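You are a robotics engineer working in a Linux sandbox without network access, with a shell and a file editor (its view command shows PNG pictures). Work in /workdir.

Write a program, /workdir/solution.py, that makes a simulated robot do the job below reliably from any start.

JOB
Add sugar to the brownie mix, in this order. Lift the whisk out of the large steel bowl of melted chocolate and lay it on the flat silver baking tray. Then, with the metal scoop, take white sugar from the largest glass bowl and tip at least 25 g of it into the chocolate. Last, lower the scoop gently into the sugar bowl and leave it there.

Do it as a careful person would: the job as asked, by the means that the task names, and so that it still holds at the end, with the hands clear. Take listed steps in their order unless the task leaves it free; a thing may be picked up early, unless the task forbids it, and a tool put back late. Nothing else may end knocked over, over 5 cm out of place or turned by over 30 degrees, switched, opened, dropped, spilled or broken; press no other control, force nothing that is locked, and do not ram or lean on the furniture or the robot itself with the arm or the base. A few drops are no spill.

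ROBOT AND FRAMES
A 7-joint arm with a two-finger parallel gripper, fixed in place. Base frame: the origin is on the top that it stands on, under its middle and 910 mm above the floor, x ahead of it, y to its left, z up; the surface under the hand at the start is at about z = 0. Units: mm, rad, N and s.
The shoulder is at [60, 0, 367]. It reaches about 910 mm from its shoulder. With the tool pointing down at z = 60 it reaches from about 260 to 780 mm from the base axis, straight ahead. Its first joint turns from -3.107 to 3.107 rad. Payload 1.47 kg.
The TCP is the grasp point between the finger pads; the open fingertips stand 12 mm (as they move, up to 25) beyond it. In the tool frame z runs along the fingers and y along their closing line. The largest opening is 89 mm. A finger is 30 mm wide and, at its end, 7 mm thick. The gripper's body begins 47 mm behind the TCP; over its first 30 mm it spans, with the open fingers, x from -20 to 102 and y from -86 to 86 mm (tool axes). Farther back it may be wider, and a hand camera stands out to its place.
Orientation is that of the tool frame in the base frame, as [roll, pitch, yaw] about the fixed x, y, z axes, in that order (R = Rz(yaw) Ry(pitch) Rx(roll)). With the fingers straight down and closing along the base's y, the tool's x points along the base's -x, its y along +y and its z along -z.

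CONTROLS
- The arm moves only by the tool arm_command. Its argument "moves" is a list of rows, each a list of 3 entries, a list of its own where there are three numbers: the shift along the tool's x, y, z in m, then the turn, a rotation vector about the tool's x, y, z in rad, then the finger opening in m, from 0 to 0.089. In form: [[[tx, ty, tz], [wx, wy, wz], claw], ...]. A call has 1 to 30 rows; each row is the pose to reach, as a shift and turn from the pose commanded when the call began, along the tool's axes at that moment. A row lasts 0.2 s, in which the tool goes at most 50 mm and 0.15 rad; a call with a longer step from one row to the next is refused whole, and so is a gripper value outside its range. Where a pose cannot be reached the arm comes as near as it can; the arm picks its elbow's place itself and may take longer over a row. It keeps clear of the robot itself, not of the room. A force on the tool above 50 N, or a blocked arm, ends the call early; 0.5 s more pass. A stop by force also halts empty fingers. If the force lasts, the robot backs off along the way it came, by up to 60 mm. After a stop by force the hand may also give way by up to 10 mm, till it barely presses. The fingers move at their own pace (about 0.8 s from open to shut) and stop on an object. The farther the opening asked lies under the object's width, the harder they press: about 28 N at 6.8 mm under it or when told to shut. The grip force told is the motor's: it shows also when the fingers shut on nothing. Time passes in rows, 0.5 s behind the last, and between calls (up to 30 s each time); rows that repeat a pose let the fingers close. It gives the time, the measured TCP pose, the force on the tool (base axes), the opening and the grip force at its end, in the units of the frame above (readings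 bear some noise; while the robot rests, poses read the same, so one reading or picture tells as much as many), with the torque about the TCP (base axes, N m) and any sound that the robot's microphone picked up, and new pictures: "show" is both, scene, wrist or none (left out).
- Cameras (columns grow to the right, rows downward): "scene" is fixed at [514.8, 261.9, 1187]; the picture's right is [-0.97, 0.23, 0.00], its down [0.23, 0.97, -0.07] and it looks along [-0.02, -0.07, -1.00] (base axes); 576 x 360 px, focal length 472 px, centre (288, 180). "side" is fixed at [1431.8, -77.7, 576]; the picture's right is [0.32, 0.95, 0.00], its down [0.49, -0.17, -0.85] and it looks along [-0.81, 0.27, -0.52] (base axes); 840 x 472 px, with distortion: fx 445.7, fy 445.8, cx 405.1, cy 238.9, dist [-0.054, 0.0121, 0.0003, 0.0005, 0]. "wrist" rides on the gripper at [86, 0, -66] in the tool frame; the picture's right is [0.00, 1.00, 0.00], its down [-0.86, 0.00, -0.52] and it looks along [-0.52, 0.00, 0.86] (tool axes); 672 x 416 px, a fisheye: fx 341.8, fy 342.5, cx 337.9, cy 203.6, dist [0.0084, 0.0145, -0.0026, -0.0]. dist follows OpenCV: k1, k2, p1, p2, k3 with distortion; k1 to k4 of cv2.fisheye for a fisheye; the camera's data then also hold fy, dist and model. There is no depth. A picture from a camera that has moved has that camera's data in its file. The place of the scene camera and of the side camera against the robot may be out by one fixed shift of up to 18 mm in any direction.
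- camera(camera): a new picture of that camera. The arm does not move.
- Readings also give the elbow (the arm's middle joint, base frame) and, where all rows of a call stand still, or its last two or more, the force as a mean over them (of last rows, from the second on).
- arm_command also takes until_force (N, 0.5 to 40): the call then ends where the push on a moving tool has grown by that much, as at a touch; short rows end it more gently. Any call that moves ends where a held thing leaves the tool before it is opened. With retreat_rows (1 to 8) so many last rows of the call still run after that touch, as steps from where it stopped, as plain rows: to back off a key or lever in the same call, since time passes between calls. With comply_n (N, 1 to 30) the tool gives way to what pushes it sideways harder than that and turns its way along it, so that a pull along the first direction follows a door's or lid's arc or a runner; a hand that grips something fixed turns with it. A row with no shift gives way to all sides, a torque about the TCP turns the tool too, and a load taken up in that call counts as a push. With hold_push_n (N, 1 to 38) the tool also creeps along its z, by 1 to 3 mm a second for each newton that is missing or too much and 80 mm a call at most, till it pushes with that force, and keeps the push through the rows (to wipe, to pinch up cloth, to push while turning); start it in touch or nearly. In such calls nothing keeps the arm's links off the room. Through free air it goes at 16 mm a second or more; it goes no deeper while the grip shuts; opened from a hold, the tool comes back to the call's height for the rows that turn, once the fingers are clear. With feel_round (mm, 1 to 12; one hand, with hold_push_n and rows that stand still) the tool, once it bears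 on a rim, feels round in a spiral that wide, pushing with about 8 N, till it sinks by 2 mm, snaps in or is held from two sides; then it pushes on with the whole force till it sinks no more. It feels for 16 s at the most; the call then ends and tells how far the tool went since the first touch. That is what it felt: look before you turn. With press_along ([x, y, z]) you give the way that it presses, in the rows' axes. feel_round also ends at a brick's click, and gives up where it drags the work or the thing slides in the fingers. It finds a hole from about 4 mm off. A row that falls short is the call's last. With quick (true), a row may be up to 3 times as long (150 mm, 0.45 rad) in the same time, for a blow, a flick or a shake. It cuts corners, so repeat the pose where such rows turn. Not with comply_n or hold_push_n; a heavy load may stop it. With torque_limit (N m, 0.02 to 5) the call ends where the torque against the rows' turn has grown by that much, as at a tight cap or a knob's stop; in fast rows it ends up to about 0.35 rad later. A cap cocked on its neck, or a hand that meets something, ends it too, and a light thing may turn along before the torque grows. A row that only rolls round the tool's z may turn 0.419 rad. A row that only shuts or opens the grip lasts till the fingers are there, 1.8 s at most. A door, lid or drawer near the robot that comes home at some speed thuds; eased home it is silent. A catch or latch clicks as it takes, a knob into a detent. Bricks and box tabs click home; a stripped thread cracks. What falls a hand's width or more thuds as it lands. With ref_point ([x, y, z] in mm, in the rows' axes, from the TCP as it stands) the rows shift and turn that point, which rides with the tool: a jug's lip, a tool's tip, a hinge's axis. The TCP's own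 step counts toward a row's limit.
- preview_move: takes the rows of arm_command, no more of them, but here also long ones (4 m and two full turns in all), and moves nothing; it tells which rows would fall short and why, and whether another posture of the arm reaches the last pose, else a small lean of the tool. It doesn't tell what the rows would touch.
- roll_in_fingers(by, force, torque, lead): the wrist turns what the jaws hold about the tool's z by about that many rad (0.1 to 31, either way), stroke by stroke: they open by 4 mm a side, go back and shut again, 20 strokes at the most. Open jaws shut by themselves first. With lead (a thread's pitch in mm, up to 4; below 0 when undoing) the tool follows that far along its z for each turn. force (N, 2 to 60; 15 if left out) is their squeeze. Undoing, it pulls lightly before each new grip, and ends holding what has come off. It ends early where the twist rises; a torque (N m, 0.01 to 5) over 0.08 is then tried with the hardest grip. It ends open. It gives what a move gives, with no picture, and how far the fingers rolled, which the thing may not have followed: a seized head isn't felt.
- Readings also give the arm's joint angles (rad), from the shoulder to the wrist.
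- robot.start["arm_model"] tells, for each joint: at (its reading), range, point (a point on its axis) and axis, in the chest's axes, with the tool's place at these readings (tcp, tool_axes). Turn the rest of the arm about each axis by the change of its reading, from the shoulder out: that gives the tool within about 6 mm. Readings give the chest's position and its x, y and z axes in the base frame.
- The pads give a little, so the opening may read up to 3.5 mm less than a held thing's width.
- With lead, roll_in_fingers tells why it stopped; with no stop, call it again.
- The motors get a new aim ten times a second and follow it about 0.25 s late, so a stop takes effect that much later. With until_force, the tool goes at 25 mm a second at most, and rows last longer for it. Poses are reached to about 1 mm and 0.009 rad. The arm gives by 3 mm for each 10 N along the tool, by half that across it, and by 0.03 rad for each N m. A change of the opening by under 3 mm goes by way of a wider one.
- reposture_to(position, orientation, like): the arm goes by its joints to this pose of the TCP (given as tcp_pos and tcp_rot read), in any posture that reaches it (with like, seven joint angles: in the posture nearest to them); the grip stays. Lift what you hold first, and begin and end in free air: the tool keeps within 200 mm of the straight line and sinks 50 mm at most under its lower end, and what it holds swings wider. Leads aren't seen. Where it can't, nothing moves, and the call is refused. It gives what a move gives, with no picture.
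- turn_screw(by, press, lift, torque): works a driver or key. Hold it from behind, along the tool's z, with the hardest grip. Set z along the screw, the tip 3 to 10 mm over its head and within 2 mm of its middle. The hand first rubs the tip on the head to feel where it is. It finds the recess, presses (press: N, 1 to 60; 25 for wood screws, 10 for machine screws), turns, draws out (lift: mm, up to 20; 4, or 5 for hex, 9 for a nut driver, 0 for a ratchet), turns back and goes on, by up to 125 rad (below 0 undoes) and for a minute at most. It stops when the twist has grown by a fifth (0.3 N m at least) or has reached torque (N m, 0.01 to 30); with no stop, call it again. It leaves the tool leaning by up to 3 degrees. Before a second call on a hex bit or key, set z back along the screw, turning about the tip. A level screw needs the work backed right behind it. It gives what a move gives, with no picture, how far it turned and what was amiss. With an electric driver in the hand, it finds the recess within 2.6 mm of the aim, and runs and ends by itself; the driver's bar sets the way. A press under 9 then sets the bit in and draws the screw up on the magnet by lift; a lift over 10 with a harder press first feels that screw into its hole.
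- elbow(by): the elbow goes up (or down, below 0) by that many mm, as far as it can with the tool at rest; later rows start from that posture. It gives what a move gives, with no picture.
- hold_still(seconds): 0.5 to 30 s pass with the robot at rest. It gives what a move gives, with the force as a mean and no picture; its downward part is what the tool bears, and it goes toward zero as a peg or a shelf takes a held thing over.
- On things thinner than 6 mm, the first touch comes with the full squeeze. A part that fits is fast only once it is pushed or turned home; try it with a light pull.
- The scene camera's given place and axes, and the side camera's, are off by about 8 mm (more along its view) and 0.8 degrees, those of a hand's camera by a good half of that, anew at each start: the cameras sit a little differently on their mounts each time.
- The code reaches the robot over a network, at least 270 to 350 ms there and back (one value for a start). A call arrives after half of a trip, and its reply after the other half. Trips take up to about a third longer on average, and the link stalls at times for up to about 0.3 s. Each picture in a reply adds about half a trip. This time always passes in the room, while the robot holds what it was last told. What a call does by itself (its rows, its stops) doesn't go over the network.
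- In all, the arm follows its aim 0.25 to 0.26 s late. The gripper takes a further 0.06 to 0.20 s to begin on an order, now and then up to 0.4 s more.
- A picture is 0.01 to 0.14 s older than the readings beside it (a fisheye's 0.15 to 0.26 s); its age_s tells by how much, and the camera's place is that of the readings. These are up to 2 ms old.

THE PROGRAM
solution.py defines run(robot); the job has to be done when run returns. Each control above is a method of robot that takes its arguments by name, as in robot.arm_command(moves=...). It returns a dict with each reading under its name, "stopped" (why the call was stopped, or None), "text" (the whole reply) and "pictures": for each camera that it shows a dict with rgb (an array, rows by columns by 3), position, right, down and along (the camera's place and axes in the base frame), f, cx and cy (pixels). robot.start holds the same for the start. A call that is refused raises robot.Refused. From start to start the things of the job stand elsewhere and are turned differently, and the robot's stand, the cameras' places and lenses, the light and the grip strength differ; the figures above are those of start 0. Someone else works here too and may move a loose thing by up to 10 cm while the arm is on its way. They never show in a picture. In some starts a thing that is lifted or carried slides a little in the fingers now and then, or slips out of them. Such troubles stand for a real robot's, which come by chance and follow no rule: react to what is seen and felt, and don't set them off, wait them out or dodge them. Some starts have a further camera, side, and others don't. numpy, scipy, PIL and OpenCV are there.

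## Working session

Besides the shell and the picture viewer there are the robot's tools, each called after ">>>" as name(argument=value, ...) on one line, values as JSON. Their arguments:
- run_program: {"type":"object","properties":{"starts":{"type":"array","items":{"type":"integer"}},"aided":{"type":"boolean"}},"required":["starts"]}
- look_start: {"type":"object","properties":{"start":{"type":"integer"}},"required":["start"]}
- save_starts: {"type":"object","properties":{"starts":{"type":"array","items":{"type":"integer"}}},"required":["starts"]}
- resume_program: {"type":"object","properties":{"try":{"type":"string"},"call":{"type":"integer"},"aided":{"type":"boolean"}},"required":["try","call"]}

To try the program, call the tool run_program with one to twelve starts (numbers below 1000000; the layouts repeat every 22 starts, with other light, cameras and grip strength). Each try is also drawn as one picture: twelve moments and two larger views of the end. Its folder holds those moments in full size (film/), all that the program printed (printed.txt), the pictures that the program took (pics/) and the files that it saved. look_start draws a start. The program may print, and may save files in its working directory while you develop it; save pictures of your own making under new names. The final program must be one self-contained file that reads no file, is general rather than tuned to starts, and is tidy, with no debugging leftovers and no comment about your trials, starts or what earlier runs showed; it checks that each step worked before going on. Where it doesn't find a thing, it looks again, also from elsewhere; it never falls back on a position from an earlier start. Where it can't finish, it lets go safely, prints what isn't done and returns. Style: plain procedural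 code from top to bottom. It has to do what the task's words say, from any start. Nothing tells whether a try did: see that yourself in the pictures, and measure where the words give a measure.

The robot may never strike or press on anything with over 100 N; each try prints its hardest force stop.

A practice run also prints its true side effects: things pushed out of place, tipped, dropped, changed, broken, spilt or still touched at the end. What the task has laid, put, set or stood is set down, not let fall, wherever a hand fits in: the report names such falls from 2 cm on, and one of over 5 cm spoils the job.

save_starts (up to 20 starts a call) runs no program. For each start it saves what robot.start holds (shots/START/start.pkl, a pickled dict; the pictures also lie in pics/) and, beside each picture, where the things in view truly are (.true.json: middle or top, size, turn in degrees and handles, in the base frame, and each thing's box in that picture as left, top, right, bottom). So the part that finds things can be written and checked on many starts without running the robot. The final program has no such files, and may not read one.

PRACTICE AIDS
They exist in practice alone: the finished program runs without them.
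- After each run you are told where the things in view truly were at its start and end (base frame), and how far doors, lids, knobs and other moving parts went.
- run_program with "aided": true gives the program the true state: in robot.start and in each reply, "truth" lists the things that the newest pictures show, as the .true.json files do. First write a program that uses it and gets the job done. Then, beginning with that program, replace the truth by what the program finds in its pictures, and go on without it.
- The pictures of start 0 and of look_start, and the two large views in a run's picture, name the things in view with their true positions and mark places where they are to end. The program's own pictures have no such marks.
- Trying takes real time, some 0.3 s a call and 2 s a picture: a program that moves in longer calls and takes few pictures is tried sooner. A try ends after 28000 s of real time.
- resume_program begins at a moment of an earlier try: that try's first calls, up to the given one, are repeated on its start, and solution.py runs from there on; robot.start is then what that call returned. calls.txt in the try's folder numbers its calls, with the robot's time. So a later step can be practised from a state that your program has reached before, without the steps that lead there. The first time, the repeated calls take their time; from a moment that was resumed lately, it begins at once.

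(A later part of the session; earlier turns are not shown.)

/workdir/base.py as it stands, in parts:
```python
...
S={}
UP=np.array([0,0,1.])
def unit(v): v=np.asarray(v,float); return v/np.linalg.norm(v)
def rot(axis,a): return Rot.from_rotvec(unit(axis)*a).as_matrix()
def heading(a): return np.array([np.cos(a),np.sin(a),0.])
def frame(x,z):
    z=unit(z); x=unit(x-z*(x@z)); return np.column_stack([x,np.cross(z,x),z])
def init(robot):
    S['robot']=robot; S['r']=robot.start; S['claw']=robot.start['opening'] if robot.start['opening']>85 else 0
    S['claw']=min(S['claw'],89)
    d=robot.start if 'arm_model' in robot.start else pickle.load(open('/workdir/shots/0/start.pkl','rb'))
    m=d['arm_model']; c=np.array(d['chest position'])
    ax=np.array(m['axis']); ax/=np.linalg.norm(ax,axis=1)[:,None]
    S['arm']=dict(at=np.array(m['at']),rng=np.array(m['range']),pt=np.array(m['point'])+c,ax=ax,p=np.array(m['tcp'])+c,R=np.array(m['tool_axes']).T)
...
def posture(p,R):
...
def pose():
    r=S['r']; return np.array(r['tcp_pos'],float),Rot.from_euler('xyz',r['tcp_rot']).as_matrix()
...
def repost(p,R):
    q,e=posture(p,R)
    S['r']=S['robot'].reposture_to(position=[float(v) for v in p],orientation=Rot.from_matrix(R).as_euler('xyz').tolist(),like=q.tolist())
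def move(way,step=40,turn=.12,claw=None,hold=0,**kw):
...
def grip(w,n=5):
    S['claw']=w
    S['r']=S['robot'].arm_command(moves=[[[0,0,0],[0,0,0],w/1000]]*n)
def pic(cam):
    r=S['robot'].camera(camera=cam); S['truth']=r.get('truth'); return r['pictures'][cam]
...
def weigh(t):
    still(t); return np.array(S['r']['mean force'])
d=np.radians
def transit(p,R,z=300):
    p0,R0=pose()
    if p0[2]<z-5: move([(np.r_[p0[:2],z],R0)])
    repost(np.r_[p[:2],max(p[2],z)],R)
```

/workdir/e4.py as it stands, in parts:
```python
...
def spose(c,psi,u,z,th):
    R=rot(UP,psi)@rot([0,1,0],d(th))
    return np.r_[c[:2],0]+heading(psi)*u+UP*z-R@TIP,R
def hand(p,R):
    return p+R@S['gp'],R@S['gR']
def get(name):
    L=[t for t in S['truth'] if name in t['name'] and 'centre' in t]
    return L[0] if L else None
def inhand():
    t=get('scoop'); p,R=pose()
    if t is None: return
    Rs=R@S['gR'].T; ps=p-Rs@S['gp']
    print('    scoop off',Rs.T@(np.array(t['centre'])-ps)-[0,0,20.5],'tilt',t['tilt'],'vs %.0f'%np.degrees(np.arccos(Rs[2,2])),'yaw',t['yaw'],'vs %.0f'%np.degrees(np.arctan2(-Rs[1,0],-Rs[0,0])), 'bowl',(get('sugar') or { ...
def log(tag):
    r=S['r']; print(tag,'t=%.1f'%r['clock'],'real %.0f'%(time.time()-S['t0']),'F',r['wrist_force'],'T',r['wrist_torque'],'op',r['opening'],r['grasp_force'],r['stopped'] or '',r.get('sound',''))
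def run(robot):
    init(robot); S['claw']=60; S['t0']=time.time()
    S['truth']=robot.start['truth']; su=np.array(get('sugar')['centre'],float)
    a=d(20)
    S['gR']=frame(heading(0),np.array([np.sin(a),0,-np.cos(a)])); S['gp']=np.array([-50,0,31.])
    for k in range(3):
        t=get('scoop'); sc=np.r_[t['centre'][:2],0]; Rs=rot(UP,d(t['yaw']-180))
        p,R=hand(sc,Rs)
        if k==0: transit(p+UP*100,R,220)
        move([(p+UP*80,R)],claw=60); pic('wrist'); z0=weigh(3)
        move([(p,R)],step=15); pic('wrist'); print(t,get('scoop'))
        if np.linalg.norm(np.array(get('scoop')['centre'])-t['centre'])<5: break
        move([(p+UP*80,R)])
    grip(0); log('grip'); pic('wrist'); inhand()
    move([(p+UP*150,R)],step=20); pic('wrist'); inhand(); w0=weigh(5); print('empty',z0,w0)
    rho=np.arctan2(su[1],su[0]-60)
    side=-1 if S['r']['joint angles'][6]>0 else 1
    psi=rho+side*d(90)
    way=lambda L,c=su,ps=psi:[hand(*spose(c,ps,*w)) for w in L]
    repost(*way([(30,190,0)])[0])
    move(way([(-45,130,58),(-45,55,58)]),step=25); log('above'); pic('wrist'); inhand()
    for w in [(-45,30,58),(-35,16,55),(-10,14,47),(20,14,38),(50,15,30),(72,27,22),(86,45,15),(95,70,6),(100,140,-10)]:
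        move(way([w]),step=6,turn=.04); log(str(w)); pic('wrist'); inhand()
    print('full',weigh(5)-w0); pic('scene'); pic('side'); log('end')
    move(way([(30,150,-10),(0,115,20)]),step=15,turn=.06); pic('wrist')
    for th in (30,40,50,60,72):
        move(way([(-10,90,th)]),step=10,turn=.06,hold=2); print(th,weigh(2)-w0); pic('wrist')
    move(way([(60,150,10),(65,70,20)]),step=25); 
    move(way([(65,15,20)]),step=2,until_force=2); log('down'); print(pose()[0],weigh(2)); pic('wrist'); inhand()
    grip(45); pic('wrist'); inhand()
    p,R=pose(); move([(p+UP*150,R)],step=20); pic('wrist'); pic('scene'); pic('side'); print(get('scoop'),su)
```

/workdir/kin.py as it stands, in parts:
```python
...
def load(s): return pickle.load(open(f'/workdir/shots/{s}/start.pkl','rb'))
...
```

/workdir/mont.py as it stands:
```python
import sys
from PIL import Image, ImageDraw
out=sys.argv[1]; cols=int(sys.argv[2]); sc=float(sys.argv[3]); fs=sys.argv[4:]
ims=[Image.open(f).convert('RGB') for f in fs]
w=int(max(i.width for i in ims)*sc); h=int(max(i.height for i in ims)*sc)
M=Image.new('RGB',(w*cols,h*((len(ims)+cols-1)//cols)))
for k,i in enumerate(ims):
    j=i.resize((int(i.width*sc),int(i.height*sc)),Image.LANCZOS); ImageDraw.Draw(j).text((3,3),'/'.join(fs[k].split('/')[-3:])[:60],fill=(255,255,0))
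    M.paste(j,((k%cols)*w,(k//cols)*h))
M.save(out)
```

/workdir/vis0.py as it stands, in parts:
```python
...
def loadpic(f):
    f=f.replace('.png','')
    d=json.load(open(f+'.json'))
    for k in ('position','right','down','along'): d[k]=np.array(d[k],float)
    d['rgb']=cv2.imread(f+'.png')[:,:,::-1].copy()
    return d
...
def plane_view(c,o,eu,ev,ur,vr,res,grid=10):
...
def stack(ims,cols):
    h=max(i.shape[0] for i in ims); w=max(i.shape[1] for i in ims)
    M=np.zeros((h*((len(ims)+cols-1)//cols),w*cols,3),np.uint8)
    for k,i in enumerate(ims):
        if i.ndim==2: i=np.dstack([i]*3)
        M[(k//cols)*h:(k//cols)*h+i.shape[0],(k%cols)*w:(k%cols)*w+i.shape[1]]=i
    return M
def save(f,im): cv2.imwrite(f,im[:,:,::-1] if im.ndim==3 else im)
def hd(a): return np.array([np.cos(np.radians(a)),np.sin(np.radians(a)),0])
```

View /workdir/pics/a.png

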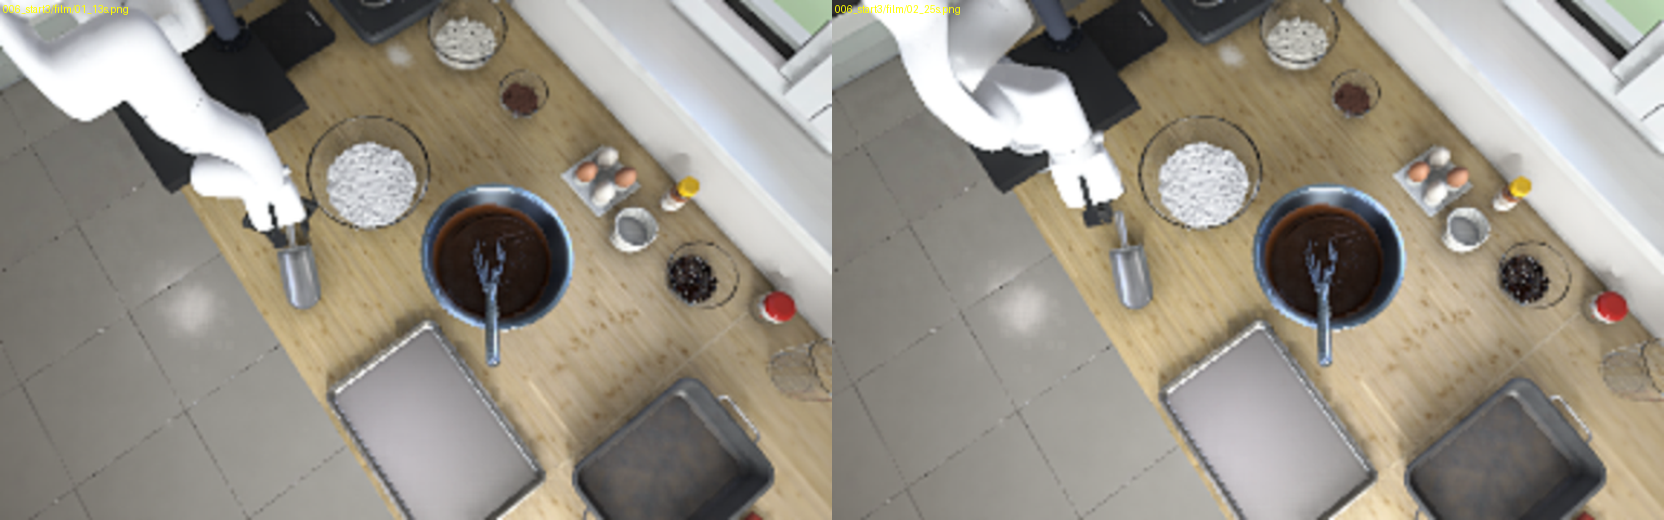

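```bash
cd /workdir; python3 - <<'E'
s=open('e4.py').read()
a=s.index('def run(')
s=s[:a]+'''def run(robot):
    init(robot); S['claw']=38; S['t0']=time.time()
    S['truth']=robot.start['truth']; su=np.array(get('sugar')['centre'],float)
    c=robot.start['pictures']['scene']['position']
    try:
        p=np.array([c[0]-80,c[1],760.]); R=frame(-UP,unit(np.r_[p[:2],0])); print(posture(p,R))
        repost(p,R)
        for w in (89,38,16): grip(w,3); pic('scene'); print(pose())
        move([(p,R@rot(UP,np.pi/2))]); pic('scene'); print(pose())
    except Exception as e: print(e)
    grip(38,2)
    S['gR']=frame(heading(0),-UP); S['gp']=np.array([-35,0,27.5])
    for k in range(3):
        t=get('scoop'); sc=np.r_[t['centre'][:2],0]; Rs=rot(UP,d(t['yaw']-180))
        p,R=hand(sc,Rs); back=-Rs[:,0]*10
        if k==0: transit(p+UP*100+back,R,220)
        move([(p+UP*60+back,R)],claw=38); pic('wrist'); z0=weigh(3)
        move([(p+back,R)],step=5,until_force=5); log('down'); pic('wrist'); 
        if np.linalg.norm(np.array(get('scoop')['centre'])-t['centre'])<5: break
        move([(p+UP*80,R)])
    grip(24,2); move([(p+Rs[:,0]*5,R)],step=3); pic('wrist'); inhand()
    grip(0,2); log('grip'); pic('wrist'); inhand()
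    move([(p+UP*150,R)],step=20); pic('wrist'); inhand()
    rho=np.arctan2(su[1],su[0]-60)
    side=-1 if S['r']['joint angles'][6]>0 else 1
    psi=rho+side*d(90)
    way=lambda L,c=su,ps=psi:[hand(*spose(c,ps,*w)) for w in L]
    repost(*way([(30,190,0)])[0])
    move(way([(100,140,-10)]));  w0=weigh(15); print('empty',z0,w0)
    move(way([(20,160,20),(-45,130,58),(-45,55,58)]),step=25); log('above'); pic('wrist'); inhand()
    for w in [(-35,16,55),(20,14,38),(50,15,30),(72,27,22),(86,45,15),(95,70,6),(100,140,-10)]:
        move(way([w]),step=8,turn=.05); log(str(w)); pic('wrist'); inhand()
    print('full',weigh(15)-w0); pic('scene'); pic('side'); log('end')
    move(way([(30,150,-10),(0,115,20)]),step=15,turn=.06); pic('wrist')
    for th in (45,60,75):
        move(way([(-10,90,th)]),step=10,turn=.08,hold=2); pic('wrist'); pic('side')
    move(way([(30,150,10),(100,140,-10)]),step=25); print('after',weigh(15)-w0); pic('scene'); pic('wrist'); inhand()
    move(way([(65,70,20)]),step=25); 
    move(way([(65,15,20)]),step=3,until_force=2); log('down'); print(pose()[0],weigh(2)); pic('wrist'); inhand()
    grip(38,2); pic('wrist'); inhand()
    p,R=pose(); move([(p+UP*150,R)],step=20); pic('wrist'); pic('scene'); pic('side'); print(get('scoop'),su)
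'''
open('e4.py','w').write(s)
E
cat base.py e4.py > solution.py
```

```text
(no output)
```

>>> run_program(starts=[3], aided=true)

```text
start 3: the program ran to its end; ended at 142 s after 70 calls; force stops 0; side effects: whisk doesn't lie flat; picture: runs/007_start3/film.png
truly, at the start (base frame, mm): steel balloon whisk middle [702.0, 279.0, 90.0], turned 140.0 degrees; baking sheet top [855.0, 30.0, 4.0], turned 0.0 degrees; flour scoop middle [396.0, 7.0, 21.0], turned 159.0 degrees; large glass bowl of sugar middle [355.0, 230.0, 53.0], turned 0.0 degrees; large steel mixing bowl middle [651.0, 333.0, 53.0], turned 0.0 degrees; sugar bowl top [355.0, 230.0, 5.0], turned 0.0 degrees
truly, at the end (base frame, mm): steel balloon whisk middle [702.0, 279.0, 90.0], turned 140.0 degrees; baking sheet top [855.0, 30.0, 4.0], turned 0.0 degrees; flour scoop middle [337.0, 257.0, 77.0], turned 128.0 degrees; large glass bowl of sugar middle [355.0, 230.0, 53.0], turned 0.0 degrees; large steel mixing bowl middle [651.0, 333.0, 53.0], turned 0.0 degrees; sugar bowl top [355.0, 230.0, 5.0], turned 0.0 degrees; glass bowl of flour middle [185.0, 620.0, 43.0], turned 0.0 degrees; small glass bowl of cocoa middle [380.0, 635.0, 28.0], turned 0.0 degrees
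truly, parts that move: top left bench unit drawer slides from 0 (shut) to 475 (open) mm: 0 at the start, 0 to 0 on the way, 0 at the end; second left bench unit drawer slides from 0 (shut) to 475 (open) mm: 0 at the start, 0 to 0 on the way, 0 at the end; stand mixer beater turns from 0 (shut) to 180 (open) degrees: 0 at the start, 0 to 0 on the way, 0 at the end
8.3 21.8  
    scoop off [ 2.72  2.45 -0.5 ] tilt 5 vs 0 yaw 160.0 vs 159 bowl [355.0, 230.0, 53.0]
    scoop off [ 2.65  3.17 -0.51] tilt 5 vs 0 yaw 160.0 vs 159 bowl [355.0, 230.0, 53.0]
empty [ 0.08 -0.02 -0.12] [ 0.03  0.06 -1.12]
above t=60.4 real 84 F [-0.6, 0.3, -0.7] T [0.02, 0.03, -0.03] op 18.3 21.5  
    scoop off [ 2.85  2.74 -0.16] tilt 58 vs 58 yaw 131.0 vs 128 bowl [355.0, 230.0, 53.0]
(-35, 16, 55) t=62.9 real 96 F [-1.7, 1.1, 3.1] T [-0.07, -0.06, 0.03] op 18.3 21.6  
    scoop off [ 2.13  2.82 -0.66] tilt 54 vs 55 yaw 131.0 vs 128 bowl [355.0, 230.0, 53.0]
(20, 14, 38) t=65.3 real 114 F [-1.8, 2.9, 0.7] T [0.0, -0.01, -0.03] op 18.3 22.1  
    scoop off [ 1.95  2.81 -0.16] tilt 38 vs 38 yaw 130.0 vs 128 bowl [355.0, 230.0, 53.0]
(50, 15, 30) t=67.3 real 127 F [-1.3, 1.7, -0.3] T [0.06, 0.07, 0.06] op 18.3 21.7  
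    scoop off [ 2.37  2.79 -0.43] tilt 30 vs 30 yaw 130.0 vs 128 bowl [355.0, 230.0, 53.0]
(72, 27, 22) t=69.2 real 139 F [-1.6, 1.2, -1.0] T [0.08, 0.08, -0.05] op 18.3 22.1  
    scoop off [ 2.13  3.18 -0.3 ] tilt 22 vs 22 yaw 129.0 vs 128 bowl [355.0, 230.0, 53.0]
(86, 45, 15) t=71.0 real 154 F [-1.9, -0.1, -2.1] T [0.08, 0.05, 0.0] op 18.3 21.4  
    scoop off [ 2.1   2.3  -0.08] tilt 15 vs 15 yaw 130.0 vs 128 bowl [355.0, 230.0, 53.0]
(95, 70, 6) t=73.2 real 169 F [-0.2, 0.1, -1.5] T [0.11, 0.03, -0.01] op 18.3 22.0  
    scoop off [ 1.73  3.45 -0.75] tilt 8 vs 6 yaw 129.0 vs 128 bowl [355.0, 230.0, 53.0]
(100, 140, -10) t=75.7 real 181 F [0.0, -0.5, -0.7] T [0.11, 0.05, 0.02] op 18.3 22.0  
    scoop off [ 2.21  2.56 -0.48] tilt 11 vs 10 yaw 130.0 vs 128 bowl [355.0, 230.0, 53.0]
full [-0.04 -0.04 -0.31]
end t=92.2 real 231 F [0.2, -0.7, -1.5] T [0.04, 0.06, 0.0] op 18.3 21.3  
after [ 0.05 -0.12 -0.04]
    scoop off [ 2.42  2.69 -0.78] tilt 11 vs 10 yaw 130.0 vs 128 bowl [355.0, 230.0, 53.0]
down t=132.9 real 361 F [-0.5, 0.9, -0.8] T [-0.05, 0.02, -0.01] op 18.3 22.1 stopped in row 16: the force on the tool changed by as much as was asked; the commanded pose now lies on the row's line, as far along as the tool got 
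[316.8 279.9  97.3] [-0.74  0.79 -0.29]
    scoop off [ 2.21  2.83 -0.24] tilt 21 vs 20 yaw 129.0 vs 128 bowl [355.0, 230.0, 53.0]
    scoop off [ 1.58  4.19 -1.74] tilt 20 vs 20 yaw 128.0 vs 128 bowl [355.0, 230.0, 53.0]
{'name': 'flour scoop', 'centre': [337.0, 257.0, 77.0], 'size': [219.0, 75.0, 41.0], 'yaw': 128.0, 'tilt': 20, 'foot_top_z': [18.0, 135.0], 'handles': [[300.0, 304.0, 103.0]]} [355. 230.  53.]
```

```bash
cd /workdir; head -24 runs/007_start3/printed.txt | cut -c1-200;  python3 mont.py pics/a.png 5 0.5 $(ls runs/007_start3/pics/*wrist.png | tail -n +2 ); python3 mont.py pics/b.png 3 1 $(ls runs/007_start3/pics/*scene.png | tail -n +2 )
```

```text
(array([-0.09,  0.02,  0.11,  1.68, -0.34, -0.15, -2.81]), np.float64(0.006517235554416049))
(array([714.3,  48.3, 760.2]), array([[ 0.  , -0.07,  1.  ],
       [ 0.  ,  1.  ,  0.07],
       [-1.  ,  0.  ,  0.  ]]))
(array([714.3,  48.3, 760. ]), array([[ 0.  , -0.07,  1.  ],
       [ 0.  ,  1.  ,  0.07],
       [-1.  ,  0.  ,  0.  ]]))
(array([714.3,  48.3, 760. ]), array([[ 0.  , -0.07,  1.  ],
       [ 0.  ,  1.  ,  0.07],
       [-1.  ,  0.  ,  0.  ]]))
(array([714.6,  48.6, 760.3]), array([[-0.07,  0.01,  1.  ],
       [ 1.  ,  0.  ,  0.07],
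       [-0.  ,  1.  , -0.01]]))
down t=27.4 real 30 F [0.5, 0.2, -1.1] T [-0.01, -0.02, 0.0] op 38.4 0.1  
    scoop off [ 1.82 -0.21  0.4 ] tilt 0 vs 0 yaw 159.0 vs 159 bowl [355.0, 230.0, 53.0]
grip t=33.4 real 43 F [-0.4, 0.2, 0.1] T [-0.02, -0.01, 0.01] op 18.3 21.8  
    scoop off [ 2.72  2.45 -0.5 ] tilt 5 vs 0 yaw 160.0 vs 159 bowl [355.0, 230.0, 53.0]
    scoop off [ 2.65  3.17 -0.51] tilt 5 vs 0 yaw 160.0 vs 159 bowl [355.0, 230.0, 53.0]
empty [ 0.08 -0.02 -0.12] [ 0.03  0.06 -1.12]
above t=60.4 real 84 F [-0.6, 0.3, -0.7] T [0.02, 0.03, -0.03] op 18.3 21.5  
    scoop off [ 2.85  2.74 -0.16] tilt 58 vs 58 yaw 131.0 vs 128 bowl [355.0, 230.0, 53.0]
(-35, 16, 55) t=62.9 real 96 F [-1.7, 1.1, 3.1] T [-0.07, -0.06, 0.03] op 18.3 21.6  
```

View /workdir/pics/a.png

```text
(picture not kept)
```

View /workdir/pics/b.png

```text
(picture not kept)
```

```bash
cd /workdir; python3 - <<'E'
from vis0 import *
L=lambda n: loadpic(f'runs/007_start3/pics/{n:03d}_scene')
z=np.array([.9973,.0736,0]); y=np.array([-.0736,.9973,0]); p=np.array([714.3,48.3,760.1])
ims=[plane_view(L(n),p,y,z,(-120,120),(-200,50),.55) for n in (3,5,7,9)]
save('pics/a.png',stack(ims,4))
E
```

```text
(no output)
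```

View /workdir/pics/a.png

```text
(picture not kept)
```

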